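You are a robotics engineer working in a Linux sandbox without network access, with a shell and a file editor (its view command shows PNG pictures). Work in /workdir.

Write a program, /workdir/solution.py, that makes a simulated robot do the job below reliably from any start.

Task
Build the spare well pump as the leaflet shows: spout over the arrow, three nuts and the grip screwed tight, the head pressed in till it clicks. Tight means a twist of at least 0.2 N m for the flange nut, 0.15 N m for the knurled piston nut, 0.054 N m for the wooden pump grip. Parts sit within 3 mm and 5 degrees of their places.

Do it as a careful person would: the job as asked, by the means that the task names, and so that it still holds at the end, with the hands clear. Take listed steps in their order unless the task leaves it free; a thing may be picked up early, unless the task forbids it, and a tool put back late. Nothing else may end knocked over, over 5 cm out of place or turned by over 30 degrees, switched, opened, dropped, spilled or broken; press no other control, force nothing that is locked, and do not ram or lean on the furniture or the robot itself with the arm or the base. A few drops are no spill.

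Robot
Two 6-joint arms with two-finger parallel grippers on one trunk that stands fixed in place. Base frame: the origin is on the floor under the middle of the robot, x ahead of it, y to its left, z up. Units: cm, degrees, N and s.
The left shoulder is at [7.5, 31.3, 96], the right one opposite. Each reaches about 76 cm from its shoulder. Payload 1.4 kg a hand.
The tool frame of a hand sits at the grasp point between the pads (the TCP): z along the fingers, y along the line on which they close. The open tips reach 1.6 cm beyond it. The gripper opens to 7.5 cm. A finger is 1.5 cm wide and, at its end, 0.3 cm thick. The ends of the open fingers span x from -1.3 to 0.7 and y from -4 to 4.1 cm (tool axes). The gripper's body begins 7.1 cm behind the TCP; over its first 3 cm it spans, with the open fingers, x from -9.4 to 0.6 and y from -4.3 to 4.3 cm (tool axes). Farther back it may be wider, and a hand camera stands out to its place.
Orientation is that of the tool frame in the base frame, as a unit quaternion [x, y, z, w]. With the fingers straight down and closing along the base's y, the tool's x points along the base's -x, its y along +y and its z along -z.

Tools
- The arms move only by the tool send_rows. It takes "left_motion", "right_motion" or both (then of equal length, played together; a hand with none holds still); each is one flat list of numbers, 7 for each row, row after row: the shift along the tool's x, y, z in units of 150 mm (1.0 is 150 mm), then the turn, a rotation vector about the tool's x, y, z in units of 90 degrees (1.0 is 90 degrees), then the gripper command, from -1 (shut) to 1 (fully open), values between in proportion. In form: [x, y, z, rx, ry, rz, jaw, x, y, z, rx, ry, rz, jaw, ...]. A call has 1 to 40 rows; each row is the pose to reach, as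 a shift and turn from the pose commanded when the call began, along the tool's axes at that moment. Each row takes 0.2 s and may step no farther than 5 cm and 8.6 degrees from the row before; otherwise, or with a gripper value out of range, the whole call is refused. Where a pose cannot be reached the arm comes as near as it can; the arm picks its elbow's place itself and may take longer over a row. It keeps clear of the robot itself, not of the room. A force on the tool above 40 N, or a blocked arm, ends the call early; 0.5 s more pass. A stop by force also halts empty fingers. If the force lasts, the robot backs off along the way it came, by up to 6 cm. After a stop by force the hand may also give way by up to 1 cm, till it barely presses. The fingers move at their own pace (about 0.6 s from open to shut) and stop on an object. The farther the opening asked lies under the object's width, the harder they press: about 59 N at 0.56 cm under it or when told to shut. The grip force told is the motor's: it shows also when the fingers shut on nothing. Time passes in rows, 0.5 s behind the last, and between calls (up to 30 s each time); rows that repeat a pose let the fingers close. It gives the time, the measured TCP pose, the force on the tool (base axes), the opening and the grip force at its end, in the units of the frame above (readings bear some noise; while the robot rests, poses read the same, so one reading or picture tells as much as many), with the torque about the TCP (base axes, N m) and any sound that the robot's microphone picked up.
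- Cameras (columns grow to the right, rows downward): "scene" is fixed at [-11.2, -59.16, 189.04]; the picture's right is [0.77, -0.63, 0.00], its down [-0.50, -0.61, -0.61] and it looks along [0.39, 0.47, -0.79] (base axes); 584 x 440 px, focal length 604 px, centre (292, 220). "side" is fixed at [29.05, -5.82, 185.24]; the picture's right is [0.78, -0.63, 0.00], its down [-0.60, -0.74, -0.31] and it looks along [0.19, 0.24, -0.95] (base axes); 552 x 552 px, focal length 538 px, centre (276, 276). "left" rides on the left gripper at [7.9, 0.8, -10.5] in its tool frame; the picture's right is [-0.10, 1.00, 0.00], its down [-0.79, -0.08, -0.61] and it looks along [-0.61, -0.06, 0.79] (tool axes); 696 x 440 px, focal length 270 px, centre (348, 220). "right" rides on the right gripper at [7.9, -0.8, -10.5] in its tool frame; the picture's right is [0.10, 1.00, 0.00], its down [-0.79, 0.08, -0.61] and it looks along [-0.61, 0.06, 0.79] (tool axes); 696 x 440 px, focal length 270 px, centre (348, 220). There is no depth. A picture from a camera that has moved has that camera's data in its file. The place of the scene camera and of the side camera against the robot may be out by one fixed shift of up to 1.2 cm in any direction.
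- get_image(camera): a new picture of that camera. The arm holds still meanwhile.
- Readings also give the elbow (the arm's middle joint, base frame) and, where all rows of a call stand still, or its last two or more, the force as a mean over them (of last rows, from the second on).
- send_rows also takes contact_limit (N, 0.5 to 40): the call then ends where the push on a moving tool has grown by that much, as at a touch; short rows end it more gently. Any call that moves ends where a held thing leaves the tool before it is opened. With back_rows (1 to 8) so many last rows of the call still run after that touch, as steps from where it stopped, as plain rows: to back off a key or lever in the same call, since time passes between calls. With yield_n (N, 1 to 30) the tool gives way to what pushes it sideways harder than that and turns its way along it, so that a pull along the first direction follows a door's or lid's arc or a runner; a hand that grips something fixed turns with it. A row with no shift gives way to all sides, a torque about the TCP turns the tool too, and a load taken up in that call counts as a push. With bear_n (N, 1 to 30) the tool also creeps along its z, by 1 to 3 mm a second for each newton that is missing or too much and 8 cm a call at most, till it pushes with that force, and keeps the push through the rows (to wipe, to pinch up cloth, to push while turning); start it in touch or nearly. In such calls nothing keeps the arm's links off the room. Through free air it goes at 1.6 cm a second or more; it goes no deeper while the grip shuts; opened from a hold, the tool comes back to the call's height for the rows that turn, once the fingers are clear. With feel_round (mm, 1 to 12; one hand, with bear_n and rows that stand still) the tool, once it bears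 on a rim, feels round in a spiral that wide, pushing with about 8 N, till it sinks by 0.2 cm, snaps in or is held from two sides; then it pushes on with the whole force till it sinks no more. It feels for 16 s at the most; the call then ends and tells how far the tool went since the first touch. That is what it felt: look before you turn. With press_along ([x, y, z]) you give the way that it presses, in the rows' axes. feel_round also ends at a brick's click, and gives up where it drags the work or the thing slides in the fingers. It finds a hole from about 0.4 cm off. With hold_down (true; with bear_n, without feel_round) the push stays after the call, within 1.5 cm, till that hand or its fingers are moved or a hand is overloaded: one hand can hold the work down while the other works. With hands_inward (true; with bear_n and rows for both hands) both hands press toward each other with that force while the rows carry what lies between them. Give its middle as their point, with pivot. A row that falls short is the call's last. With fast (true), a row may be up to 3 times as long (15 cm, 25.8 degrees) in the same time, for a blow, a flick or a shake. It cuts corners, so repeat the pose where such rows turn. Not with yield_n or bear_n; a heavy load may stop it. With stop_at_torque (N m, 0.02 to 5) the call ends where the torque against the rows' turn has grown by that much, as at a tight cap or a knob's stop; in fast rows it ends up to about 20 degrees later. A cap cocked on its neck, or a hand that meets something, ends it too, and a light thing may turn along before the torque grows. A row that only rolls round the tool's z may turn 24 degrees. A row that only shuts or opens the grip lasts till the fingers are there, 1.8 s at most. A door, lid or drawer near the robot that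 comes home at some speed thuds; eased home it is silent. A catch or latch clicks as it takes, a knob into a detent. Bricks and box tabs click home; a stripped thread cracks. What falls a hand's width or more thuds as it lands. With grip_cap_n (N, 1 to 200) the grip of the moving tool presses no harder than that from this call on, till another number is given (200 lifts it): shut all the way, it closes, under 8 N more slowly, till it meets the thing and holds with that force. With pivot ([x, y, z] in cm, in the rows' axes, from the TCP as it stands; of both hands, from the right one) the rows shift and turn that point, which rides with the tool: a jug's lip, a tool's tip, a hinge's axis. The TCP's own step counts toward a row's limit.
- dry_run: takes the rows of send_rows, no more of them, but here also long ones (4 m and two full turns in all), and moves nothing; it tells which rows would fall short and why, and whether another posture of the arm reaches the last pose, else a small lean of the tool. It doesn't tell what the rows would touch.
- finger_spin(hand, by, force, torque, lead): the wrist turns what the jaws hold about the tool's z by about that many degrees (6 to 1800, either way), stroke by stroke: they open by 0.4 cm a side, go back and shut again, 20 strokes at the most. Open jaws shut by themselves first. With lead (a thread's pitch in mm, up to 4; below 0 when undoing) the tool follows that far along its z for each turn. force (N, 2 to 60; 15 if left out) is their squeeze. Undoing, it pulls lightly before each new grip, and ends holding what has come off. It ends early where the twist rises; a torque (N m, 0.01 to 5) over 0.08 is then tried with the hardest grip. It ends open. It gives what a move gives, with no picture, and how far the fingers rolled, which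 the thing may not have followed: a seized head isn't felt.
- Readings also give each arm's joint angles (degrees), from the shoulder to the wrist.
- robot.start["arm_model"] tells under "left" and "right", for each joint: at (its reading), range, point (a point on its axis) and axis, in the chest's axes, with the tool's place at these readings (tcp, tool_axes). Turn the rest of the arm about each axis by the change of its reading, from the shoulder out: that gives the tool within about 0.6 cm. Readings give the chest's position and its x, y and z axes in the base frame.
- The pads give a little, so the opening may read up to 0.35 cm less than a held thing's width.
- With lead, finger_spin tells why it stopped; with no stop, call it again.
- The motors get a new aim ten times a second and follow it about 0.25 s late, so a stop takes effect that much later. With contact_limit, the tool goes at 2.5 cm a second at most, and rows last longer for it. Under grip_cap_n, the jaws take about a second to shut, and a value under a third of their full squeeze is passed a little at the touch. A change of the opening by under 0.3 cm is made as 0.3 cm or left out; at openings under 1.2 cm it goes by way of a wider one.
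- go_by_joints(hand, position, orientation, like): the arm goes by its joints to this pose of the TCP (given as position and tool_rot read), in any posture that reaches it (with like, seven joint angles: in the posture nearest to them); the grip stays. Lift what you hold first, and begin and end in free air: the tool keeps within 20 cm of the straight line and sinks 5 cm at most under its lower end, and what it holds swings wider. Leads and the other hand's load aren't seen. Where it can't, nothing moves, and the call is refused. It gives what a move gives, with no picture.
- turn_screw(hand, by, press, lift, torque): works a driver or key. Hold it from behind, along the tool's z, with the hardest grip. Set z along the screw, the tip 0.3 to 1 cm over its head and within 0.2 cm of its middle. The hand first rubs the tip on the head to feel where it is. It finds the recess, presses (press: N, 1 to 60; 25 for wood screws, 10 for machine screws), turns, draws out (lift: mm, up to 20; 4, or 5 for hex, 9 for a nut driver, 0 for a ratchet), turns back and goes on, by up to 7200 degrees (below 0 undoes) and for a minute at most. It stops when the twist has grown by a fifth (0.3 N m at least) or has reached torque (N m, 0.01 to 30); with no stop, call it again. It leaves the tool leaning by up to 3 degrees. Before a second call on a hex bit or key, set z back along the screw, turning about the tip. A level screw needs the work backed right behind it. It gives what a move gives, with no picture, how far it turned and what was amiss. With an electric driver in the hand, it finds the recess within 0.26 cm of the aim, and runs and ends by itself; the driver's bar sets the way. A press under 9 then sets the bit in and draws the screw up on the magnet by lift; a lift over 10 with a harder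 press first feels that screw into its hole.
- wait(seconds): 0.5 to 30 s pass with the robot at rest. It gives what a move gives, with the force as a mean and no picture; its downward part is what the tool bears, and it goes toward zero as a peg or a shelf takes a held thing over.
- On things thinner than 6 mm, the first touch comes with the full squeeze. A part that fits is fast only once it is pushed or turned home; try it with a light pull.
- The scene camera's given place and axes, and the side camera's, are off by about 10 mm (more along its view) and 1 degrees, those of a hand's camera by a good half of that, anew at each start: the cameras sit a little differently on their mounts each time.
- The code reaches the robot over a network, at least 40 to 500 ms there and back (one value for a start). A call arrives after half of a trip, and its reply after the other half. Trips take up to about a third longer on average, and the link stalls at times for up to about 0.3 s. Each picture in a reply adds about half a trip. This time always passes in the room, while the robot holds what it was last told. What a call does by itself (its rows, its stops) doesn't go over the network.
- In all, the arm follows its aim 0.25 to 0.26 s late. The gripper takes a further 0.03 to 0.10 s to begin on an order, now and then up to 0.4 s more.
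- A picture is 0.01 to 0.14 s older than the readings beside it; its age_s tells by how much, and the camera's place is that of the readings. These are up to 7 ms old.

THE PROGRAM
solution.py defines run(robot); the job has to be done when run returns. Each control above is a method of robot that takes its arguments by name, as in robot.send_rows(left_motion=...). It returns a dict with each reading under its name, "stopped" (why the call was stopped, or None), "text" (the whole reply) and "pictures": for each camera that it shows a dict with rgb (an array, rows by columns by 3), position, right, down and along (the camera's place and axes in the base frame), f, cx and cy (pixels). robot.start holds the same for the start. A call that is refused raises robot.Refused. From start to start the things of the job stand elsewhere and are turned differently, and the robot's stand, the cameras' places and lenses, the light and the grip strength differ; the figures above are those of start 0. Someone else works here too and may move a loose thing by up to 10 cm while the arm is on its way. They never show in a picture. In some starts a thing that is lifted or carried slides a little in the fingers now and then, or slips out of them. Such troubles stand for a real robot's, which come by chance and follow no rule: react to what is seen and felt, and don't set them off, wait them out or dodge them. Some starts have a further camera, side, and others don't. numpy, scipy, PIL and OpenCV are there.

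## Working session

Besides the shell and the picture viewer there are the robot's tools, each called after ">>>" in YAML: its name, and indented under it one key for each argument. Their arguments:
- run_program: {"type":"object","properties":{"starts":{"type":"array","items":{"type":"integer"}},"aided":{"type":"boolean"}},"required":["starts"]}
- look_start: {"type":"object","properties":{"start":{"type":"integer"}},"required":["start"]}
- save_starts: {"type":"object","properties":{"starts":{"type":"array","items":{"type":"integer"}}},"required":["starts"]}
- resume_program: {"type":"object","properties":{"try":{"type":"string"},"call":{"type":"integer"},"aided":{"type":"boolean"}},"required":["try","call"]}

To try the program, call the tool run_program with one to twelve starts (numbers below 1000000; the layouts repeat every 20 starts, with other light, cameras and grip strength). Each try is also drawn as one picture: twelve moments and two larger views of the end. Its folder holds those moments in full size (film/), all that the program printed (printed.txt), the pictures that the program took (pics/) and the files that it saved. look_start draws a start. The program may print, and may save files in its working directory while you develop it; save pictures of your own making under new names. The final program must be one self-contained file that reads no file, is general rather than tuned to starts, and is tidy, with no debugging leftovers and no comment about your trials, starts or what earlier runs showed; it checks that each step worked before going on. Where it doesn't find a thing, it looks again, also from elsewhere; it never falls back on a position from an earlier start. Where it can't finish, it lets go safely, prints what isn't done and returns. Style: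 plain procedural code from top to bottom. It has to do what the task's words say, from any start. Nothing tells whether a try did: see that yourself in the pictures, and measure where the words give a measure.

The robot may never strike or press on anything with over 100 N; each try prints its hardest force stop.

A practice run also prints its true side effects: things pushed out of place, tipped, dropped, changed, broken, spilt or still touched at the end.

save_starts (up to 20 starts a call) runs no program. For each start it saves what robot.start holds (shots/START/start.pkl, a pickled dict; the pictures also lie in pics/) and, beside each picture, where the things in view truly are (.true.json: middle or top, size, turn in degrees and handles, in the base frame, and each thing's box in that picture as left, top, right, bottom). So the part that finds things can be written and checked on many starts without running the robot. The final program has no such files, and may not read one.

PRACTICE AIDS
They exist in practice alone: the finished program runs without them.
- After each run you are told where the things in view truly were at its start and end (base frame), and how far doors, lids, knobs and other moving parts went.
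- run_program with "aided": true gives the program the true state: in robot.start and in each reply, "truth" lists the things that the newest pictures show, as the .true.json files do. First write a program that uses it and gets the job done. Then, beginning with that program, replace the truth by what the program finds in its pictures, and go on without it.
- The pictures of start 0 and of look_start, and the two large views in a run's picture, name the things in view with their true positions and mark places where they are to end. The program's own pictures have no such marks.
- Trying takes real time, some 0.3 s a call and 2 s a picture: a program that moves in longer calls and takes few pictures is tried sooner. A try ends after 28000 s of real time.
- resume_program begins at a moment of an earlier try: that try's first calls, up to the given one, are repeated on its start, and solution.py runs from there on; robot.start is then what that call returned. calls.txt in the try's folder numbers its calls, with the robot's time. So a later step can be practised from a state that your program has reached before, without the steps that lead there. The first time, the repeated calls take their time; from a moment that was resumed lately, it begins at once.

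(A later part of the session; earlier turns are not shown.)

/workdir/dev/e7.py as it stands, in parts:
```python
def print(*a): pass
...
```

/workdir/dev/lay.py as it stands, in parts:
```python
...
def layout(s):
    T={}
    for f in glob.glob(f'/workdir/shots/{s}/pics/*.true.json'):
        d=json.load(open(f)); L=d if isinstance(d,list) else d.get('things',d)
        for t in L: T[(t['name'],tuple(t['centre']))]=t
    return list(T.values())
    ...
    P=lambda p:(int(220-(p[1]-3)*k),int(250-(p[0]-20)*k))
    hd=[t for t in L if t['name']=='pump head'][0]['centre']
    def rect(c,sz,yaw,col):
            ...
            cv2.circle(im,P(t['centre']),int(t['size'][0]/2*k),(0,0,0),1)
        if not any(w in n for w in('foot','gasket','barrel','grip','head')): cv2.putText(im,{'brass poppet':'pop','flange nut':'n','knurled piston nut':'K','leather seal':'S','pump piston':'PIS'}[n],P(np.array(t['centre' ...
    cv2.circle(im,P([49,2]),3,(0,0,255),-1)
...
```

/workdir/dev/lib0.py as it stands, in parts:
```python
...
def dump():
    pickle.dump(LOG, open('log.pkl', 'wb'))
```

```bash
mkdir -p /workdir/src; cd /workdir/src; cat > a_geometry.py <<'E'
"""Builds the spare well pump with two arms and their hand cameras.

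Lengths are in cm and angles in degrees; poses are 4 x 4 matrices in the base frame.
One Kalman filter holds the errors of both arms and the poses of all parts, and every
picture corrects it by fitting the edges of the parts' shapes.
"""
from types import SimpleNamespace

import cv2
import numpy as np
from scipy.spatial.transform import Rotation

X, Y, Z = np.eye(3)
TABLE_TOP, BOARD_TOP = 72.0, 73.2
HANDS = ('left', 'right')
SIDE = {'left': 1.0, 'right': -1.0}
OTHER = {'left': 'right', 'right': 'left'}
world = SimpleNamespace()


class Trouble(Exception):
    """A step did not work."""


# ---------------------------------------------------------------- geometry

def unit(v):
    v = np.asarray(v, float)
    return v / np.maximum(norm(v)[..., None], 1e-12)


def norm(v):
    return np.linalg.norm(v, axis=-1)


def wrap(angle):
    return (angle + 180) % 360 - 180


def bearing(v):
    return np.degrees(np.arctan2(v[..., 1], v[..., 0]))


def between(a, b):
    return np.degrees(np.arccos(np.clip(unit(a) @ unit(b), -1, 1)))


def shift(x=0.0, y=0.0, z=0.0):
    T = np.eye(4)
    T[:3, 3] = x, y, z
    return T


def turn(axis, degrees, about=(0.0, 0.0, 0.0)):
    T = np.eye(4)
    T[:3, :3] = cv2.Rodrigues(np.radians(degrees) * np.asarray(axis, float))[0]
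    T[:3, 3] = about - T[:3, :3] @ about
    return T


def pose(step):
    """The pose for a shift and a rotation vector."""
    return shift(*step[:3]) @ turn(step[3:], 1.0)


def step_of(T):
    return np.r_[T[:3, 3], Rotation.from_matrix(T[:3, :3]).as_rotvec(degrees=True)]


def inverse(T):
    return np.linalg.inv(T)


def apply(T, points):
    return np.asarray(points, float) @ T[:3, :3].T + T[:3, 3]


def twists(T):
    """Maps a small step in the frame T to a twist about the base frame's origin."""
    A = np.zeros((6, 6))
    A[:3, :3] = T[:3, :3]
    A[3:, 3:] = np.radians(T[:3, :3])
    A[:3, 3:] = np.cross(T[:3, 3], A[3:, 3:].T).T
    return A


def circle(radius, z, x=0.0, y=0.0, corners=36):
    a = np.arange(corners) * 2 * np.pi / corners
    return np.c_[x + radius * np.cos(a), y + radius * np.sin(a), np.full(corners, float(z))]


def level(points, z):
    return np.c_[np.array(points, float), np.full(len(points), float(z))]


def rectangle(x0, x1, y0, y1):
    return [(x1, y0), (x1, y1), (x0, y1), (x0, y0)]


def loft(low, high, colour, frame=np.eye(4), rims=(True, True)):
    """A convex solid between two outlines, with the edges that a camera can see on it."""
    low, high = apply(frame, low), apply(frame, high)
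    after = np.roll(np.arange(len(low)), -1)
    sides = unit(np.cross(low[after] + high[after] - low - high, high + high[after] - low - low[after]))
    up = np.tile(frame[:3, 2], (len(low), 1))
    corners = np.vstack([low, high])
    normals = np.vstack([sides, -up[:1], up[:1]])
    edges = [(low[after], high[after], sides, sides[after], (sides * sides[after]).sum(1) < 0.9)]
    edges += [(rim, rim[after], sides, face, np.ones(len(rim), bool))
              for rim, face, seen in ((low, -up, rims[0]), (high, up, rims[1])) if seen]
    return SimpleNamespace(normals=normals, offsets=(normals @ corners.T).max(1), corners=corners, colour=colour,
                           middle=corners.mean(0), radius=norm(corners - corners.mean(0)).max(),
                           edges=[np.concatenate(column) for column in zip(*edges)])


def tube(radius, z0, z1, colour, x=0.0, y=0.0, **more):
    return loft(circle(radius, z0, x, y), circle(radius, z1, x, y), colour, **more)


def slab(outline, z0, z1, colour, **more):
    return loft(level(outline, z0), level(outline, z1), colour, **more)


def mark(outline, facing=1.0):
    """The rim of a hole or of a painted sign on a level face."""
    face = np.tile(Z * facing, (len(outline), 1))
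    return SimpleNamespace(normals=None, colour=-1,
                           edges=[outline, np.roll(outline, -1, 0), face, face, np.ones(len(outline), bool)])


def shape(pieces, spacing):
    """Joins solids and marks, and sets points along all their edges."""
    columns = []
    for piece in pieces:
        a, b, face1, face2, sharp = piece.edges
        count = np.ceil(norm(b - a) / spacing - 0.013).astype(int).clip(1)
        i = np.repeat(np.arange(len(a)), count)
        t = (np.arange(len(i)) - np.repeat(np.cumsum(count) - count, count) + 0.5) / count[i]
        columns.append((a[i] + (b - a)[i] * t[:, None], (b - a)[i] / count[i, None], face1[i], face2[i], sharp[i],
                        np.full(len(i), piece.colour)))
    at, along, face1, face2, sharp, colour = map(np.concatenate, zip(*columns))
    return SimpleNamespace(at=at, along=along, face1=face1, face2=face2, sharp=sharp, colour=colour,
                           solids=[piece for piece in pieces if piece.normals is not None])


def hidden(eye, points, bodies):
    """Tells for each point whether one of the (shape, pose) bodies lies between it and the eye."""
    result = np.zeros(len(points), bool)
    for body, T in bodies:
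        back = inverse(T)
        start = apply(back, eye)
        ways = apply(back, points) - start
        rays = unit(ways)
        for solid in body.solids:
            middle = solid.middle - start
            near = np.nonzero(~result & (middle @ middle - (rays @ middle) ** 2 < solid.radius ** 2))[0]
            if len(near):
                slope = ways[near] @ solid.normals.T
                t = (solid.offsets - 0.03 - solid.normals @ start) / np.where(np.abs(slope) < 1e-9, 1e-9, slope)
                result[near] = np.where(slope < 0, t, 0).max(1) < np.where(slope >= 0, t, 1).min(1).clip(max=1)
    return result


def distance(points, bodies, limit=3.0):
    """How far each point is from the nearest body, up to a limit; below zero inside of one."""
    result = np.full(len(points), limit)
    for body, T in bodies:
        local = apply(inverse(T), points)
        for solid in body.solids:
            near = np.nonzero(norm(local - solid.middle) < solid.radius + limit)[0]
            if len(near):
                result[near] = np.minimum(result[near], (local[near] @ solid.normals.T - solid.offsets).max(1))
    return result

E
cat > b_shapes.py <<'E'

# ---------------------------------------------------------------- the shapes of the parts and of the hand

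WOOD, DARK, BLUE, BRASS, LEATHER, HANDLE, TABLE, STEEL = range(8)
STUD_Y, STUD_TOP, FLANGE_TOP, BARREL_HEIGHT, ROD_TOP = 6.6, 6.4, 3.5, 12.45, 16.5
ALONG_X, ALONG_Y = turn(Y, 90), turn(X, -90)
OPEN = 7.5


def flange_outline():
    a = np.linspace(-1.32, 1.32, 11)
    end = np.c_[-1.28 * np.sin(a), STUD_Y + 1.28 * np.cos(a)]
    return np.vstack([(3.08, 0), end, (-3.08, 0), -end])


def stud_holes(radius, z):
    return [mark(circle(radius, z, y=y, corners=16)) for y in (STUD_Y, -STUD_Y)]


SHAPES = {
    'board': shape([slab(rectangle(-15.9, 15.9, -41.9, 41.9), -1.2, 0, WOOD, rims=(False, True))], 1.0),
    'foot': shape([slab(rectangle(-6.12, 6.12, -9.95, 9.95), 0, 1.42, DARK),
                   slab(flange_outline(), 1.42, FLANGE_TOP, DARK),
                   tube(0.36, FLANGE_TOP, STUD_TOP - 0.05, STEEL, y=STUD_Y),
                   tube(0.36, FLANGE_TOP, STUD_TOP - 0.05, STEEL, y=-STUD_Y),
                   tube(0.92, -7.5, -2.5, DARK, x=-2.5, frame=ALONG_X, rims=(True, False)),
                   mark(circle(1.05, FLANGE_TOP)), mark(level([(3.43, 1.28), (3.43, -1.28), (5.5, 0)], 1.42))], 0.3),
    'gasket': shape([slab(flange_outline(), 0, 0.3, DARK), mark(circle(1.9, 0.3))] + stud_holes(0.54, 0.3), 0.3),
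    'barrel': shape([slab(flange_outline(), 0, 0.74, BLUE), tube(2.78, 0.74, BARREL_HEIGHT, BLUE),
                     tube(0.92, 2.3, 6.2, BLUE, x=-9.55, frame=ALONG_X, rims=(False, False)),
                     tube(0.92, 7.18, 9.4, BLUE, x=7.13, rims=(True, False)),
                     mark(circle(2.22, BARREL_HEIGHT))] + stud_holes(0.51, 0.74), 0.3),
    'poppet': shape([tube(0.87, 0, 1.54, BRASS, rims=(True, False)), tube(1.52, 1.54, 1.94, BRASS),
                     tube(0.63, 1.94, 3.23, BRASS)], 0.2),
    'nut': shape([tube(0.79, 0, 0.5, DARK, rims=(True, False)), tube(1.31, 0.5, 1.57, DARK),
                  mark(circle(0.4, 1.57, corners=16))], 0.2),
    'piston': shape([tube(2.03, 0, 1.39, BRASS), tube(0.39, 1.39, ROD_TOP - 0.05, STEEL)], 0.3),
    'seal': shape([tube(2.12, 0, 1.35, LEATHER)], 0.2),
    'knurl': shape([tube(1.19, 0, 2.58, BRASS), mark(circle(0.39, 2.58, corners=16)),
                    mark(circle(0.39, 0, corners=16), -1)], 0.2),
    'head': shape([tube(2.1, 0, 0.78, BLUE, rims=(True, False)), tube(2.88, 0.78, 1.5, BLUE),
                   tube(1.03, 1.5, 2.73, BRASS), mark(circle(0.43, 2.73, corners=16))], 0.2),
    'grip': shape([tube(0.86, 0, 1.8, STEEL, rims=(True, False)),
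                   tube(1.08, -4.43, 4.43, HANDLE, y=-2.77, frame=ALONG_Y)], 0.2),
}
SHAPES['nut1'] = SHAPES['nut2'] = SHAPES['nut']
PARTS = ('foot', 'gasket', 'barrel', 'poppet', 'nut1', 'nut2', 'piston', 'seal', 'knurl', 'head', 'grip')

# Cuts through a finger: z, x of its back, x of its front, thickness.
FINGER_CUTS = ((-6.1, -7.5, 0.6, 2.5), (-4.9, -5.7, 0.6, 2.2), (-0.8, -2.2, 0.6, 0.55), (0.8, -0.9, 0.6, 0.3),
               (1.6, -0.1, 0.6, 0.15))


def finger_shape(side, cuts):
    outlines = [level(rectangle(back, front, *sorted((0, side * thick))), z) for z, back, front, thick in cuts]
    return shape([loft(low, high, DARK, rims=(False, high is outlines[-1]))
                  for low, high in zip(outlines, outlines[1:])], 0.25)


FINGERS = {side: finger_shape(side, FINGER_CUTS) for side in (1, -1)}
CARRIAGE = shape([slab(rectangle(-9.4, 0.9, -3.6, 3.6), -10, -5.9, DARK)], 5.0)


def hand_bodies(T, gap):
    """The two fingers and their carriages."""
    return [(body, T @ shift(y=side * (gap / 2 + out))) for side in (1, -1)
            for body, out in ((FINGERS[side], 0), (CARRIAGE, -0.6))]

E
cat > c_arm.py <<'E'

# ---------------------------------------------------------------- the arm

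LINKS = (((0, 0, 0), 2, 0), ((2, 0, 0), 1, 0), ((0, 0, 26.4), 1, -90), ((24.5, 0, 6), 1, -90),
         ((0, 0, -7.4), 0, 0), ((0, 0, 0), 2, 0))
WRIST = np.array([-4.4, 0, -16.63])
WRIST_TO_TOOL = shift(*WRIST) @ turn(Y, 180)
MASSES = (0.0, 1.4, 1.0, 0.45, 0.4, 0.8)
LENS = {hand: shift(7.9, 0.8 * s, -10.5) @ turn(Z, 90 + 5.61 * s) @ turn(X, -37.75) for hand, s in SIDE.items()}


def shoulder(hand):
    return np.array([6.0, 30 * SIDE[hand], 96.0])


def chain(hand, angles):
    """The tool's pose, each joint's twist per degree, and the torque that gravity puts on each joint."""
    T, points, axes = shift(*shoulder(hand)), [], []
    for (offset, axis, zero), angle in zip(LINKS, angles):
        T = T @ shift(*offset) @ turn(np.eye(3)[axis], angle + zero)
        points.append(T[:3, 3])
        axes.append(T[:3, axis])
    T, points, axes = T @ WRIST_TO_TOOL, np.array(points), np.array(axes)
    centres = np.vstack([(points[:5] + points[1:]) / 2, apply(T, (-4, 0, -9))])
    moments = np.cross(centres[None] - points[:, None], -0.0981 * Z) * np.triu(np.ones((6, 1)) * MASSES)[..., None]
    return T, np.radians(np.c_[np.cross(points, axes), axes].T), (moments.sum(1) * axes).sum(1)


def joints(hand, T):
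    """Joint angles for one tool pose or many, and by how many degrees they stay inside their ranges."""
    R = T[..., :3, :3]
    wrist = T[..., :3, 3] + R @ WRIST - shoulder(hand)
    base = np.arctan2(wrist[..., 1], wrist[..., 0])
    c, s = np.cos(base)[..., None], np.sin(base)[..., None]
    out, across, up = c * R[..., 0, :] + s * R[..., 1, :], c * R[..., 1, :] - s * R[..., 0, :], R[..., 2, :]
    tilt = np.arctan2(out[..., 2], up[..., 2]) % (2 * np.pi)
    swing = np.arcsin(across[..., 2].clip(-1, 1))
    c, s = -np.cos(tilt), -np.sin(tilt)
    roll = np.arctan2(-np.cos(swing) * across[..., 0] - np.sin(swing) * (s * out[..., 0] + c * up[..., 0]),
                      s * up[..., 0] - c * out[..., 0])
    r = np.hypot(wrist[..., 0], wrist[..., 1]) - 2 - 7.4 * np.sin(tilt)
    h = wrist[..., 2] - 7.4 * np.cos(tilt)
    span = np.hypot(r, h)
    bend = np.arccos(((span ** 2 - 26.4 ** 2 - 25.224 ** 2) / (2 * 26.4 * 25.224)).clip(-1, 1))
    lift = np.arctan2(r, h) - np.arctan2(25.224 * np.sin(bend), 26.4 + 25.224 * np.cos(bend))
    elbow = bend + np.radians(13.76)
    q = np.degrees(np.stack([base, lift, elbow, tilt - lift - elbow, swing, roll], -1))
    room = np.min(np.array([110, 88, 160, 88, 88, 118]) - np.abs(q), -1)
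    return q, np.minimum(room, 5 * (51.3 - span))


def aim(point, heading, pitch):
    """A tool pose with level jaws; its fingers lean from straight down by pitch, toward heading."""
    return shift(*point) @ turn(Z, heading) @ turn(Y, 180 - pitch)

E
cd ..; python3 - <<'E'
exec(''.join(open(f'src/{f}.py').read() for f in ('a_geometry','b_shapes','c_arm')))
np.set_printoptions(precision=3,suppress=True)
print(LENS['left'],LENS['right'])
T=aim((36,22,101),-65,18); q,m=joints('left',T); print(q,m,chain('left',q)[0]-T,chain('left',q)[2])
print(joints('right',np.array([aim((26,-8,104),0,8),aim((28,-10,104),0,12),aim((28,-10,106),0,15)])))
E
```

```text
[[ -0.098  -0.787  -0.609   7.9  ]
 [  0.995  -0.077  -0.06    0.8  ]
 [  0.     -0.612   0.791 -10.5  ]
 [  0.      0.      0.      1.   ]] [[  0.098  -0.787  -0.609   7.9  ]
 [  0.995   0.077   0.06   -0.8  ]
 [  0.     -0.612   0.791 -10.5  ]
 [  0.      0.      0.      1.   ]]
[-13.554   4.221  92.479  71.852 -13.984 -50.037] 16.14827302991813 [[-0.  0.  0. -0.]
 [ 0.  0. -0.  0.]
 [-0.  0. -0.  0.]
 [ 0.  0.  0.  0.]] [ 0.     6.22   5.582  0.302  0.119 -0.   ]
(array([[ 44.944,   8.711,  80.471,  85.137,  -5.642, -44.664],
       [ 41.199,   5.986,  83.469,  81.459,  -7.871, -40.573],
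       [ 42.344,   5.194,  79.668,  83.936, -10.04 , -41.357]]), array([2.863, 6.541, 4.064]))
```

```bash
cd /workdir/src; cat > d_estimate.py <<'E'

# ---------------------------------------------------------------- the filter

FRAMES = ('left lens', 'right lens', 'board') + PARTS
# An arm's unknowns: joint offsets, play that changes as it moves, bending per N m, and the shift of its base.
ARM_GUESS = np.r_[np.zeros(12), 0, 0.04, 0.08, 0.25, 0.3, 0, np.zeros(3)]
PLAY = np.array([0.04, 0.04, 0.06, 0.12, 0.12, 0.2])
ARM_DOUBT = np.r_[0.5, 0.5, 0.5, 3, 3, 3, PLAY, 0.001, 0.03, 0.04, 0.15, 0.15, 0.15, 1, 1, 1]
SLOTS = {hand: slice(21 * i, 21 * i + 21) for i, hand in enumerate(HANDS)}
SLOTS.update({name: slice(42 + 6 * i, 48 + 6 * i) for i, name in enumerate(FRAMES)})
UNKNOWNS = 42 + 6 * len(FRAMES)


def start_filter(start):
    world.doubt = np.diag(np.r_[ARM_DOUBT, ARM_DOUBT, np.ones(UNKNOWNS - 42)] ** 2)
    world.errors = {hand: ARM_GUESS.copy() for hand in HANDS}
    world.frames, world.read, world.gap, world.mount = {}, {}, {}, {}
    for hand in HANDS:
        world.read[hand], world.gap[hand] = read_pose(start, hand), start[hand + '_finger_gap']
        world.mount[hand] = LENS[hand].copy()
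        if hand in start['pictures']:
            world.mount[hand][:3, 3] = apply(inverse(world.read[hand]), start['pictures'][hand]['position'])
        set_frame(hand + ' lens', hand, world.mount[hand], (0.4, 0.4, 0.5, 0.6, 0.6, 0.6))


def read_pose(reply, hand):
    T = shift(*reply[hand + '_position'])
    T[:3, :3] = Rotation.from_quat(reply[hand + '_tool_rot']).as_matrix()
    return T


def note_pose(hand, read):
    """Takes in a hand's new reading; the farther it went, the less is known of the play in its joints."""
    moved = step_of(inverse(world.read[hand]) @ read)
    keep = np.exp(-(norm(moved[:3]) + norm(moved[3:]) / 3) / 25)
    play = np.arange(6, 12) + SLOTS[hand].start
    world.errors[hand][6:12] *= keep
    world.doubt[play] *= keep
    world.doubt[:, play] *= keep
    world.doubt[play, play] += (1 - keep ** 2) * PLAY ** 2
    world.read[hand] = read


def true_tool(hand, read, errors):
    q = joints(hand, read)[0]
    ideal, _, torque = chain(hand, q)
    T, axes, _ = chain(hand, q + errors[:6] + errors[6:12] + errors[12:18] * torque)
    return shift(*errors[18:]) @ T @ inverse(ideal) @ read, np.c_[axes, axes, axes * torque, np.eye(6, 3)]


def reading_for(hand, T):
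    """The pose that the arm has to read so that its tool truly is at T."""
    errors = world.errors[hand]
    T = shift(*-errors[18:]) @ T
    q = joints(hand, T)[0]
    ideal, _, torque = chain(hand, q)
    return chain(hand, q - errors[:6] - errors[6:12] - errors[12:18] * torque)[0] @ inverse(ideal) @ T


def locate(name, change=np.zeros(UNKNOWNS), known=None):
    """A frame's pose after a change of the unknowns, and its twist per unit of each unknown."""
    known = {} if known is None else known
    if name not in known:
        if name is None:
            T, J = np.eye(4), np.zeros((6, UNKNOWNS))
        elif name in HANDS:
            J = np.zeros((6, UNKNOWNS))
            T, J[:, SLOTS[name]] = true_tool(name, world.read[name], world.errors[name] + change[SLOTS[name]])
        else:
            T, J = locate(world.frames[name].parent, change, known)
            T, J = T @ world.frames[name].T @ pose(change[SLOTS[name]]), J.copy()
            J[:, SLOTS[name]] = twists(T)
        known[name] = T, J
    return known[name]


def where(name):
    return locate(name)[0]


def set_frame(name, parent, T, doubt):
    world.frames[name] = SimpleNamespace(parent=parent, T=T)
    world.doubt[SLOTS[name]] = 0
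    world.doubt[:, SLOTS[name]] = 0
    loosen(name, doubt)


def loosen(name, doubt, axes=None):
    """Allows that a thing has moved a little along and about its own axes, or the given ones."""
    spread = np.diag(doubt) if axes is None else np.linalg.solve(twists(where(name)), twists(axes)) * doubt
    world.doubt[SLOTS[name], SLOTS[name]] += spread @ spread.T


def attach(name, parent):
    """Lets a thing ride with another parent from now on."""
    (T, J), (P, K) = locate(name), locate(parent)
    F = np.eye(UNKNOWNS)
    F[SLOTS[name]] = np.linalg.solve(twists(T), J - K)
    world.doubt = F @ world.doubt @ F.T
    world.frames[name] = SimpleNamespace(parent=parent, T=inverse(P) @ T)


def commit(change, information):
    world.doubt = np.linalg.solve(np.eye(UNKNOWNS) + world.doubt @ information, world.doubt)
    world.doubt = (world.doubt + world.doubt.T) / 2
    for hand in HANDS:
        world.errors[hand] += change[SLOTS[hand]]
    for name, frame in world.frames.items():
        frame.T = frame.T @ pose(change[SLOTS[name]])


def learn(rows, misses, doubts):
    """Takes in measurements other than pictures: rows of a Jacobian, each with its miss and its doubt."""
    rows = np.array(rows) / np.array(doubts)[:, None]
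    information = rows.T @ rows
    pull = rows.T @ (np.array(misses) / doubts)
    commit(np.linalg.solve(np.eye(UNKNOWNS) + world.doubt @ information, world.doubt @ pull), information)


def point_rows(name, point, other):
    """How a point that rides with one frame moves against another frame, per unit of each unknown."""
    return np.c_[np.eye(3), np.cross(point, np.eye(3)).T * -1] @ (locate(name)[1] - locate(other)[1])

E
cat > e_vision.py <<'E'

# ---------------------------------------------------------------- fitting shapes to pictures

def new_view(hand, picture):
    T = shift(*picture['position'])
    T[:3, :3] = Rotation.from_matrix(np.array([picture['right'], picture['down'], picture['along']]).T).as_matrix()
    note_pose(hand, T @ inverse(world.mount[hand]))
    rgb = cv2.GaussianBlur(np.asarray(picture['rgb'], np.float32) / 255, (0, 0), 0.6)
    return SimpleNamespace(hand=hand, rgb=rgb, tone=np.sqrt(rgb), f=picture['f'], T=where(hand + ' lens'),
                           centre=np.array([picture['cx'], picture['cy']]) - 0.5, colours=None)


def project(view, points):
    seen = (np.asarray(points, float) - view.T[:3, 3]) @ view.T[:3, :3]
    return seen[..., :2] / np.maximum(seen[..., 2:], 0.5) * view.f + view.centre, seen[..., 2]


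def in_picture(view, points):
    pixels, depth = project(view, points)
    return (depth > 2) & (pixels > 3).all(-1) & (pixels < 2 * view.centre - 3).all(-1)


def sample(image, pixels):
    columns = np.rint(pixels[..., 0]).astype(int).clip(0, image.shape[1] - 1)
    return np.rint(pixels[..., 1]).astype(int).clip(0, image.shape[0] - 1), columns


def trace(view, body, T, index):
    """Edge points of a shape in the picture, with their outward normals."""
    points = apply(T, body.at[index])
    pixels, depth = project(view, points)
    along = project(view, points + body.along[index] @ T[:3, :3].T)[0] - pixels
    normals = unit(np.c_[-along[:, 1], along[:, 0]])
    outward = project(view, points + 0.01 * (body.face1 + body.face2)[index] @ T[:3, :3].T)[0] - pixels
    normals *= np.where((normals * outward).sum(1) < 0, -1, 1)[:, None]
    slope = np.c_[normals, -(normals * (pixels - view.centre)).sum(1) / view.f] @ view.T[:3, :3].T
    slope *= (view.f / depth)[:, None]
    return SimpleNamespace(points=points, pixels=pixels, depth=depth, normals=normals, length=norm(along),
                           rows=np.c_[slope, np.cross(points, slope)], colour=body.colour[index])


def facing_edges(view, body, T):
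    """The edge points that face the camera, and which of them lie on a solid's outline."""
    toward = apply(inverse(T), view.T[:3, 3]) - body.at
    first, second = (toward * body.face1).sum(1) > 0, (toward * body.face2).sum(1) > 0
    index = np.nonzero((first != second) | (first & body.sharp))[0]
    index = index[in_picture(view, apply(T, body.at[index]))]
    return index, (first != second)[index]


def visible_edges(view, targets, bodies):
    """For each (shape, pose) target, those of its edge points that nothing hides or crowds."""
    found = [facing_edges(view, body, T) for body, T in targets]
    edges = [trace(view, body, T, index) for (body, T), (index, _) in zip(targets, found)]
    points = np.vstack([e.points for e in edges])
    aside = np.vstack([unit(e.rows[:, :3]) * (1.5 * e.depth / view.f)[:, None] for e in edges])
    eye = view.T[:3, 3]
    blocked = hidden(eye, points, bodies)
    for side in (1, -1):
        free = np.nonzero(~blocked)[0]
        blocked[free] = hidden(eye, points[free] + side * aside[free] + 0.8 * unit(eye - points[free]), bodies)
    blocked = np.split(blocked, np.cumsum([len(index) for index, _ in found])[:-1])
    return [(index[~b], outline[~b]) for (index, outline), b in zip(found, blocked)]


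def find_edges(view, edge, outline, spread):
    """How far outward the likeliest edge lies from each point, in pixels, and how clear it is."""
    reach = int(2.2 * spread + 5)
    steps = np.arange(-reach, reach + 1.0)
    line = edge.pixels[:, None] + steps[:, None] * edge.normals[:, None]
    aside = 1.2 * edge.normals[:, None, ::-1] * (-1, 1)
    tones = sum(cv2.remap(view.tone, (line + k * aside).astype(np.float32), None, cv2.INTER_LINEAR,
                          borderMode=cv2.BORDER_REPLICATE) for k in (-1, 0, 1)) / 3
    rise = norm(tones[:, 2:] - tones[:, :-2])
    before, here, after = rise[:, 1:-3], rise[:, 2:-2], rise[:, 3:-1]
    clear = (here / 0.08).clip(0, 1) ** 2 * ((here >= after) & (here > before))
    if view.colours is not None:
        rows, columns = sample(view.tone, line)
        own = view.colours[rows, columns, edge.colour[:, None]]
        beyond = np.where(edge.colour[:, None] == WOOD, 1 - view.colours[rows, columns, DARK] - own, 1 - own)
        fits = np.maximum(own[:, :-6], own[:, 1:-5]) * np.maximum(beyond[:, 6:], beyond[:, 5:-1])
        floor = 0.3 if spread < 2.5 else 0.03
        clear = clear * np.where((outline & (edge.colour != STEEL))[:, None], floor + (1 - floor) * fits, floor)
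    best = (np.sqrt(here * clear) * np.exp(-0.5 * (steps[3:-3] / (1.5 * spread)) ** 2)).argmax(1)
    i = np.arange(len(best))
    a, b, c = before[i, best], here[i, best], after[i, best]
    return steps[3:-3][best] + (0.5 * (a - c) / np.minimum(a - 2 * b + c, -1e-6)).clip(-0.5, 0.5), clear[i, best]


def scene_bodies(known, change=np.zeros(UNKNOWNS)):
    bodies = [(SHAPES[name], locate(name, change, known)[0]) for name in world.frames if name in SHAPES]
    return bodies + [body for hand in HANDS for body in hand_bodies(locate(hand, change, known)[0], world.gap[hand])]


def fit(view, names):
    """Fits the named things and the camera's own fingers to a picture, without changing the filter yet."""
    targets = [(name, SHAPES[name], np.eye(4)) for name in names]
    targets += [(view.hand, FINGERS[side], shift(y=side * world.gap[view.hand] / 2)) for side in (1, -1)]
    change, spreads, report = np.zeros(UNKNOWNS), {}, {}
    for attempt in range(30):
        known = {}
        view.T, lens_rows = locate(view.hand + ' lens', change, known)
        placed = [(body, locate(name, change, known)[0] @ offset) for name, body, offset in targets]
        if attempt % 3 == 0:
            visible = visible_edges(view, placed, scene_bodies(known, change))
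        information, pull = np.zeros((UNKNOWNS, UNKNOWNS)), np.zeros(UNKNOWNS)
        for i, ((name, _, _), (body, T), (index, outline)) in enumerate(zip(targets, placed, visible)):
            if name in HANDS:
                index = index[outline & (body.at[index, 2] > -4.8)]
                outline = np.ones(len(index), bool)
            if len(index) < 8:
                continue
            edge, J = trace(view, body, T, index), known[name][1] - lens_rows
            if i not in spreads:
                spreads[i] = min(40, 1.5 * np.sqrt(np.mean((edge.rows @ J @ world.doubt @ J.T * edge.rows).sum(1))) + 1.5)
            misses, clear = find_edges(view, edge, outline, spreads[i])
            share = np.minimum(edge.length / 6, 1)
            weights = clear * share * min(1, 40 / share.sum()) / (1 + (misses / (0.8 * spreads[i])) ** 2) ** 2
            weights /= 0.3 ** 2 + (0.015 * view.f / edge.depth) ** 2 + (0.15 * (spreads[i] - 1)) ** 2
            rows = edge.rows * weights[:, None]
            information += J.T @ (rows.T @ edge.rows) @ J
            pull += J.T @ (rows.T @ misses)
            report[name] = judge(view, edge, outline, misses, clear)
        update = np.linalg.solve(np.eye(UNKNOWNS) + world.doubt @ information, world.doubt @ (pull + information @ change))
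        if attempt >= 4 and attempt % 3 == 1 and max(spreads.values(), default=1) <= 1:
            return update, information, report
        change, spreads = update, {i: max(1, 0.72 * spread) for i, spread in spreads.items()}
    return change, information, report


def judge(view, edge, outline, misses, clear):
    """How many pixels of a thing's edges are in view, the share of them that is met, and of the right colour."""
    met = (np.abs(misses) < 1 + 0.04 * view.f / edge.depth) & (clear > 0.1)
    painted = outline & (edge.colour != STEEL)
    tint = 1.0
    if view.colours is not None and painted.any():
        inside = sample(view.tone, edge.pixels[painted] - 2 * edge.normals[painted])
        tint = np.average(view.colours[inside + (edge.colour[painted],)], weights=edge.length[painted])
    return SimpleNamespace(size=edge.length.sum(), met=np.average(met, weights=edge.length), tint=tint)

E
cd ..; cat > dev/off.py <<'E'
import pickle,glob,sys,os,time
def load(*parts):
    return '\n'.join(open(f).read() for p in parts for f in sorted(glob.glob(f'/workdir/src/{p}*.py')))
exec(compile(load('[a-z]'),'sol','exec'))
np.set_printoptions(precision=2, suppress=True, linewidth=180)
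TN={'pump foot':'foot','rubber gasket':'gasket','brass poppet':'poppet','pump barrel':'barrel','pump piston':'piston','leather seal':'seal','flange nut':'nut','knurled piston nut':'knurl','pump head':'head','wooden pump grip':'grip','pump board':'board'}
MID={'foot':(-0.7,0,3.2),'gasket':(0,0,.15),'poppet':(0,0,1.62),'barrel':(2.65,0,6.22),'piston':(0,0,8.25),'seal':(0,0,.7),'nut':(0,0,.8),'knurl':(0,0,1.3),'head':(0,0,1.38),'grip':(0,0,1.94),'board':(0,0,0)}
def truth_poses(L):
    out={}
    for t in L:
        n=TN[t['name']]; T=shift(*t['centre'])@turn(Z,t['yaw']-90)@shift(*-np.array(MID[n]))
        if n=='nut':
            n='nut1' if 'nut1' not in out or norm(out['nut1'][0][:3,3]-T[:3,3])<0.5 else 'nut2'
        out[n]=(T,t.get('tilt',0))
    if 'head' in out and 'gasket' in out and 'board' not in out:
        G=out['gasket'][0]; B=G@shift(-10,29,-0.8); out['board']=(B,0)
    return out
def draw(view,names=None,k=2,gamma=1):
    im=cv2.resize((view.rgb[:,:,::-1]**gamma*255).astype(np.uint8),None,fx=k,fy=k,interpolation=cv2.INTER_CUBIC)
    bodies=scene_bodies({})
    for (body,T),(idx,o) in zip(bodies,visible_edges(view,bodies,bodies)):
        if body is CARRIAGE or not len(idx): continue
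        for u in trace(view,body,T,idx).pixels: cv2.circle(im,tuple(((u+0.5)*k-0.5).round().astype(int)),0 if k<3 else 1,(0,255,0),-1)
    return im[::-1,::-1].copy()
def rep(r): return ' '.join(f'{n}:{v.size:.0f}/{v.met:.2f}/{v.tint:.2f}' for n,v in r.items())
E
cat > dev/boot.py <<'E'
from off import *
import off
def crude(view):
    L=view.rgb.mean(2); half=view.rgb[:220].reshape(-1,3); warm=half[(half[:,0]>1.25*half[:,2])]
    ref=np.median(warm[warm.sum(1)>np.percentile(warm.sum(1),65)],0); n=view.rgb/ref
    C=np.zeros(L.shape+(8,),np.float32); g=n[...,1]; rg=n[...,0]/(g+.01); bg=n[...,2]/(g+.01)
    C[...,WOOD]=(g>0.66)&(rg<1.1)&(bg>0.75)&(bg<1.15); C[...,DARK]=(g<0.55)&(bg>1.05)&(rg>0.7)&(rg<1.1); C[...,BLUE]=(rg<0.7)&(bg>1.5)
    C[...,BRASS]=(bg<0.62); C[...,LEATHER]=C[...,HANDLE]=(rg>1.3)
    return C
out={}
for d in sorted(glob.glob('../runs/009_*')+glob.glob('../runs/007_*')):
    L=pickle.load(open(d+'/log.pkl','rb')); s=int(d.split('start')[1])
    st=L[-1][1] if L[-1][0]=='start' else pickle.load(open(f'../shots/{s}/start.pkl','rb'))
    L=[l for l in L if l[0]!='start']
    from lay import layout
    start_filter(st); TP=truth_poses(layout(s%20))
    for n,(T,tilt) in TP.items():
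        if tilt<3: set_frame(n,None,T,(.05,.05,.02,.05,.05,.4) if n=='board' else (.1,.1,.03,.1,.1,.5))
    V=[]
    for tag,r,last in L:
        h=list(r['pictures'])[0]
        for k in HANDS: note_pose(k,read_pose(last,k)); world.gap[k]=last[k+'_finger_gap']
        v=new_view(h,r['pictures'][h]); v.colours=crude(v); t=time.time(); T0=v.T
        ch,inf,report=fit(v,[n for n in world.frames if n in SHAPES]); commit(ch,inf)
        v.T=where(h+' lens'); v.read=world.read[h].copy(); v.gap=world.gap[h]; v.bodies=scene_bodies({}); v.raw=r['pictures'][h]['rgb']
        print(s,h[0],step_of(inverse(T0)@v.T),f'{time.time()-t:.1f}s',' '.join(f'{x.met:.2f}' for x in report.values())) if s in (20,34,7) else 0
        V.append(dict(hand=h,raw=v.raw,T=v.T,read=v.read,gap=v.gap,lens=world.frames[h+' lens'].T.copy(),mount=world.mount[h],met=np.mean([x.met for x in report.values()])))
        if s==20: cv2.imwrite(f'../v/b{len(V)}.png',draw(v))
    print(s,np.array([v['met'] for v in V]))
    out[s]=(V,{n:where(n) for n in world.frames if n in SHAPES})
pickle.dump(out,open('boot.pkl','wb'))
E
cd dev; python3 boot.py
```

```text
1 [0.92 0.91 0.93 0.93 0.92 0.92 0.89 0.92 0.93 0.93 0.92 0.87 0.92 0.92 0.93 0.88 0.89 0.84]
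12 [0.88 0.89 0.9  0.89 0.89 0.89 0.84 0.91 0.91 0.9  0.92 0.9  0.92 0.88 0.93 0.86 0.86 0.9 ]
7 l [-0.62  0.17 -0.42 -2.03  1.21  1.04] 0.3s 0.90 0.99 0.73 0.85 0.96 0.98 0.66 0.99 0.94 0.87
7 l [ 0.03  0.    0.02 -0.01 -0.04  0.02] 0.1s 0.92 0.98 0.72 0.89 0.92 1.00 0.90 0.70 0.99 0.92
7 l [ 0.01 -0.01  0.    0.01 -0.01  0.01] 0.1s 0.88 0.98 0.75 0.89 0.89 0.79 0.99 0.93 0.91 0.70 0.99 0.86
7 l [ 0.01 -0.    0.   -0.   -0.    0.01] 0.1s 1.00 0.98 0.75 0.88 0.89 0.89 0.99 0.97 0.90 0.69 0.99 0.94
7 l [ 0.01 -0.11  0.06 -0.22 -0.47 -0.39] 0.1s 0.76 1.00 0.78 1.00 0.99 0.96 0.99 0.92 1.00 0.78
7 l [ 0.06 -0.04 -0.07 -0.13  0.11 -0.02] 0.1s 0.85 0.95 0.91 0.99 0.77 0.66 1.00 0.92
7 l [ 0.03 -0.26  0.   -0.16  0.22 -0.04] 0.1s 0.74 1.00 0.83 0.94 0.97 1.00 0.98 0.96
7 l [ 0.    0.   -0.09  0.09  0.24  0.23] 0.1s 0.78 0.92 0.88 0.99 1.00 0.93
7 l [ 0.14 -0.03 -0.05  0.1  -0.05  0.22] 0.1s 0.86 0.93 0.86 0.81 0.86 0.93 0.98 1.00 1.00 0.97
7 l [-0.02 -0.03  0.02  0.13  0.19 -0.12] 0.1s 0.80 0.90 0.93 1.00 0.95
7 r [-0.99  0.13 -0.59  2.63  2.98  0.15] 0.2s 0.85 0.90 0.78 0.99 0.99 0.85 1.00 0.90 0.89
7 r [-0.07 -0.12  0.2  -0.14  0.07 -0.07] 0.1s 0.84 0.88 0.81 0.94 0.98 1.00 0.90 1.00 0.92
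7 r [-0.21 -0.12 -0.04 -0.33 -0.05 -0.38] 0.1s 0.86 0.99 0.80 0.97 0.96 1.00 0.90 1.00 0.97
7 r [-0.12 -0.14  0.02  0.38 -0.51 -0.19] 0.1s 0.86 0.81 0.96 0.88 0.97 0.84
7 r [-0.13 -0.05 -0.11  0.07  0.21 -0.02] 0.1s 0.87 0.93 0.99 1.00 0.89
7 [0.89 0.9  0.88 0.91 0.92 0.88 0.93 0.92 0.92 0.92 0.91 0.92 0.94 0.89 0.94]
20 l [-0.89  0.14 -1.46 -1.93 -1.04 -3.08] 0.3s 0.89 0.92 0.90 0.82 0.95 0.93 0.97 0.98 0.99 0.90 0.94 0.99 0.92
20 l [-0.34  0.19 -0.03 -0.19  0.34 -0.22] 0.1s 0.90 0.84 0.90 0.78 0.95 0.96 0.98 0.98 0.99 0.97 0.92 1.00 0.70
20 l [ 0.18 -0.07 -0.06 -0.38 -0.12 -0.03] 0.1s 0.90 0.93 0.93 0.87 0.96 0.89 0.96 0.96 0.97 0.94 0.81 1.00 0.94
20 l [ 0.12 -0.02 -0.08  0.17  0.44  0.11] 0.1s 0.89 0.96 0.81 0.88 0.98 0.98 1.00 0.91 0.90 1.00 0.74
20 r [ 0.73  0.63  0.73 -1.45 -0.67  2.78] 0.3s 0.89 0.94 0.93 0.77 0.97 0.85 0.97 0.96 0.93 0.85 0.95 1.00 0.69
20 r [-0.27 -0.01  0.17 -0.15 -0.07  0.21] 0.1s 0.86 0.96 0.81 0.99 1.00 0.00 0.90 0.96 1.00 0.85
20 r [-0.05 -0.02 -0.01 -0.42  0.05  0.24] 0.1s 0.87 0.83 0.99 0.82 0.99 0.98 1.00 0.85 0.90 1.00 0.77
20 r [-0.11 -0.03  0.   -0.03 -0.2  -0.03] 0.1s 0.86 0.76 0.81 0.64 0.88 0.82 0.87 0.88 0.87 0.89 0.90 0.80 0.94
20 [0.93 0.91 0.93 0.91 0.9  0.83 0.91 0.84]
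22 [0.91 0.88 0.93 0.88 0.9  0.89 0.92 0.85]
23 [0.86 0.83 0.87 0.82 0.87 0.89 0.91 0.51]
26 [0.86 0.85 0.85 0.77 0.86 0.88 0.84 0.83]
27 [0.93 0.91 0.92 0.89 0.89 0.91 0.94 0.88]
29 [0.74 0.87 0.86 0.89 0.56 0.91 0.89 0.91]
30 [0.84 0.92 0.93 0.9  0.8  0.93 0.41 0.82]
33 [0.86 0.81 0.39 0.54 0.85 0.83 0.86 0.89]
34 l [ 0.7  -0.5  -0.07  0.07  0.98  2.99] 0.3s 0.92 0.88 0.84 0.87 1.00 0.98 0.96 0.86 0.87 1.00 0.46
34 l [-0.44  0.3  -0.12  0.28  0.36 -0.1 ] 0.1s 0.90 0.97 0.89 0.85 0.86 0.95 0.99 0.98 1.00 0.47
34 l [ 0.03 -0.01 -0.01 -0.04 -0.53 -0.6 ] 0.1s 0.90 0.99 0.95 0.92 0.88 0.99 0.95 0.86 0.89 1.00 0.41
34 l [-0.07 -0.04 -0.22  0.51  0.28  0.03] 0.1s 0.90 0.88 0.87 0.95 0.97 0.96 0.93 0.68 1.00 0.57
34 r [-0.58  0.88  0.3   1.87  0.23 -2.61] 0.3s 0.90 0.97 0.86 0.80 0.94 0.99 1.00 0.99 0.97 0.89 0.95 0.51
34 r [ 0.09  0.05  0.03 -0.41 -0.01  0.35] 0.1s 0.89 0.93 0.93 0.97 0.96 0.98 0.97
34 r [ 0.15 -0.08 -0.04  0.04  0.11 -0.03] 0.1s 0.87 0.89 0.92 0.99 0.97 0.95 0.94 0.99 0.45
34 r [ 0.11  0.05 -0.16  0.55 -0.11  0.06] 0.1s 0.88 0.97 0.94 0.57 0.88 0.95 0.90 0.84 1.00 0.91 0.99 0.97
34 [0.88 0.89 0.89 0.87 0.9  0.95 0.89 0.9 ]
35 [0.85 0.86 0.84 0.83 0.87 0.87 0.89 0.79]
37 [0.8  0.91 0.9  0.86 0.89 0.89 0.93 0.89]
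39 [0.83 0.93 0.82 0.88 0.8  0.91 0.87 0.88]
```

```bash
cd /workdir/dev; cat > fitfinger.py <<'E'
from off import *
D=pickle.load(open('boot.pkl','rb'))
G=[]
for s,(V,O) in D.items():
    for h in HANDS:
        W=[v for v in V if v['hand']==h]
        if not W: continue
        vs=[]
        for v in W[:7]:
            rgb=cv2.GaussianBlur(v['raw'].astype(np.float32)/255,(0,0),0.6)
            vs.append(SimpleNamespace(rgb=rgb,tone=np.sqrt(rgb),f=269.8,centre=np.array([347.5,219.5]),colours=None,gap=v['gap']))
        G.append(dict(s=s,h=h,views=vs,lens=W[-1]['lens'].copy(),mount=W[-1]['mount']))
C=np.array(FINGER_CUTS,float); C0=C.copy()
free=[(i,j) for i in range(len(C)) for j in range(4) if (i,j) not in ((0,0),(len(C)-1,0))]
for it,sp in enumerate([4,3,3,2,2,2,1.5,1.5,1.2,1,1,1]):
    F={sd:finger_shape(sd,C) for sd in (1,-1)}; dF={}
    for k,(i,j) in enumerate(free):
        C2=C.copy(); C2[i,j]+=1e-6
        for sd in (1,-1):
            a=finger_shape(sd,C2).at; dF[k,sd]=(a-F[sd].at)/1e-6 if a.shape==F[sd].at.shape else 0*F[sd].at
    N=6*len(G)+len(free); H=np.zeros((N,N)); b=np.zeros(N); R=[]
    for gi,g in enumerate(G):
        for v in g['views']:
            v.T=g['lens']; T=[(F[sd],shift(y=sd*v.gap/2)) for sd in (1,-1)]
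            for sd,(body,Tf),(idx,o) in zip((1,-1),T,visible_edges(v,T,T+hand_bodies(np.eye(4),v.gap)[1::2])):
                idx=idx[o&(body.at[idx,2]>-5.6)]
                e=trace(v,body,Tf,idx); m,c=find_edges(v,e,np.ones(len(idx),bool),sp)
                w=c*np.minimum(e.length/6,1)/(1+(m/(0.8*sp))**2)**2/0.16; R.append(np.abs(m[c>0.3]))
                J=np.c_[-e.rows@twists(v.T),np.array([(dF[k,sd][idx]*e.rows[:,:3]).sum(1) for k in range(len(free))]).T]
                cols=list(range(6*gi,6*gi+6))+list(range(6*len(G),N))
                H[np.ix_(cols,cols)]+=J.T@(J*w[:,None]); b[cols]+=J.T@(w*m)
        sl=slice(6*gi,6*gi+6); P=np.diag(1/np.array([.3,.3,.4,.5,.5,.5])**2); H[sl,sl]+=P; b[sl]-=P@step_of(inverse(g['mount'])@g['lens'])
    for k,ij in enumerate(free): H[6*len(G)+k,6*len(G)+k]+=10; b[6*len(G)+k]+=10*(C0[ij]-C[ij])
    dx=np.linalg.solve(H,b)
    for gi,g in enumerate(G): g['lens']=g['lens']@pose(dx[6*gi:6*gi+6])
    for k,ij in enumerate(free): C[ij]+=dx[6*len(G)+k]
    print(it,np.median(np.concatenate(R)).round(2),np.percentile(np.concatenate(R),85).round(2),end='; ')
print(); print(C.round(2).tolist())
E=np.array([step_of(inverse(g['mount'])@g['lens']) for g in G]); print(E.mean(0),E.std(0)); print(E[:12])
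for h in HANDS: print(h,np.mean([e for e,g in zip(E,G) if g['h']==h],0))
t=[]
for gi,vi in ((4,0),(4,1),(4,3),(5,0)):
    v=G[gi]['views'][vi]; v.T=G[gi]['lens']; k=3
    im=cv2.resize((v.rgb[:,:,::-1]**.6*255).astype(np.uint8),None,fx=k,fy=k,interpolation=cv2.INTER_CUBIC)
    T=[(F[sd],shift(y=sd*v.gap/2)) for sd in (1,-1)]
    for (body,Tf),(idx,o) in zip(T,visible_edges(v,T,T+hand_bodies(np.eye(4),v.gap)[1::2])):
        for u,oo in zip(trace(v,body,Tf,idx).pixels,o): cv2.circle(im,tuple(((u+0.5)*k-0.5).round().astype(int)),1,(0,255,0) if oo else (0,0,255),-1)
    t.append(im[::-1,::-1][250:850,540:1540])
cv2.imwrite('../v/a.png',np.vstack([np.hstack(t[:2]),np.hstack(t[2:])]))
pickle.dump({(g['s'],g['h']):g['lens'] for g in G},open('lens.pkl','wb'))
E
python3 fitfinger.py
```

```text
0 0.89 3.28; 1 0.43 2.04; 2 0.3 1.78; 3 0.26 1.21; 4 0.23 1.13; 5 0.21 1.06; 6 0.21 0.98; 7 0.2 0.94; 8 0.19 0.87; 9 0.18 0.86; 10 0.18 0.87; 11 0.18 0.88; 
[[-6.1, -7.5, 1.03, 2.33], [-5.03, -5.04, 0.87, 2.14], [-1.33, -2.71, 0.84, 0.61], [1.22, -0.9, 0.82, 0.17], [1.6, -0.37, 0.64, 0.17]]
[-0.02  0.01  0.09 -0.    0.07  0.04] [0.29 0.37 0.75 0.34 0.48 0.3 ]
[[ 0.29 -0.09 -0.08 -0.32  0.01  0.11]
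 [-0.43 -0.68  0.49  0.32 -0.26 -0.19]
 [ 0.15 -0.26 -0.03 -0.22  0.3  -0.22]
 [ 0.71 -0.26  0.98  0.17 -0.1  -0.12]
 [-0.29  0.1  -0.16 -0.02 -0.43 -0.16]
 [ 0.27 -0.06  0.29 -0.25  0.11 -0.42]
 [-0.31 -0.1  -0.6  -0.37 -0.22  0.2 ]
 [ 0.01  0.28  1.32  0.1  -0.51 -0.06]
 [ 0.06  0.25 -0.37  0.42  0.93  0.14]
 [ 0.42  0.08  1.02 -0.23  0.62 -0.4 ]
 [-0.48  0.49  0.16 -0.55  1.22 -0.26]
 [-0.    0.43 -1.23 -0.1  -0.18  0.37]]
left [-0.06 -0.03 -0.06 -0.04  0.25  0.05]
right [ 0.03  0.05  0.24  0.03 -0.1   0.04]
```

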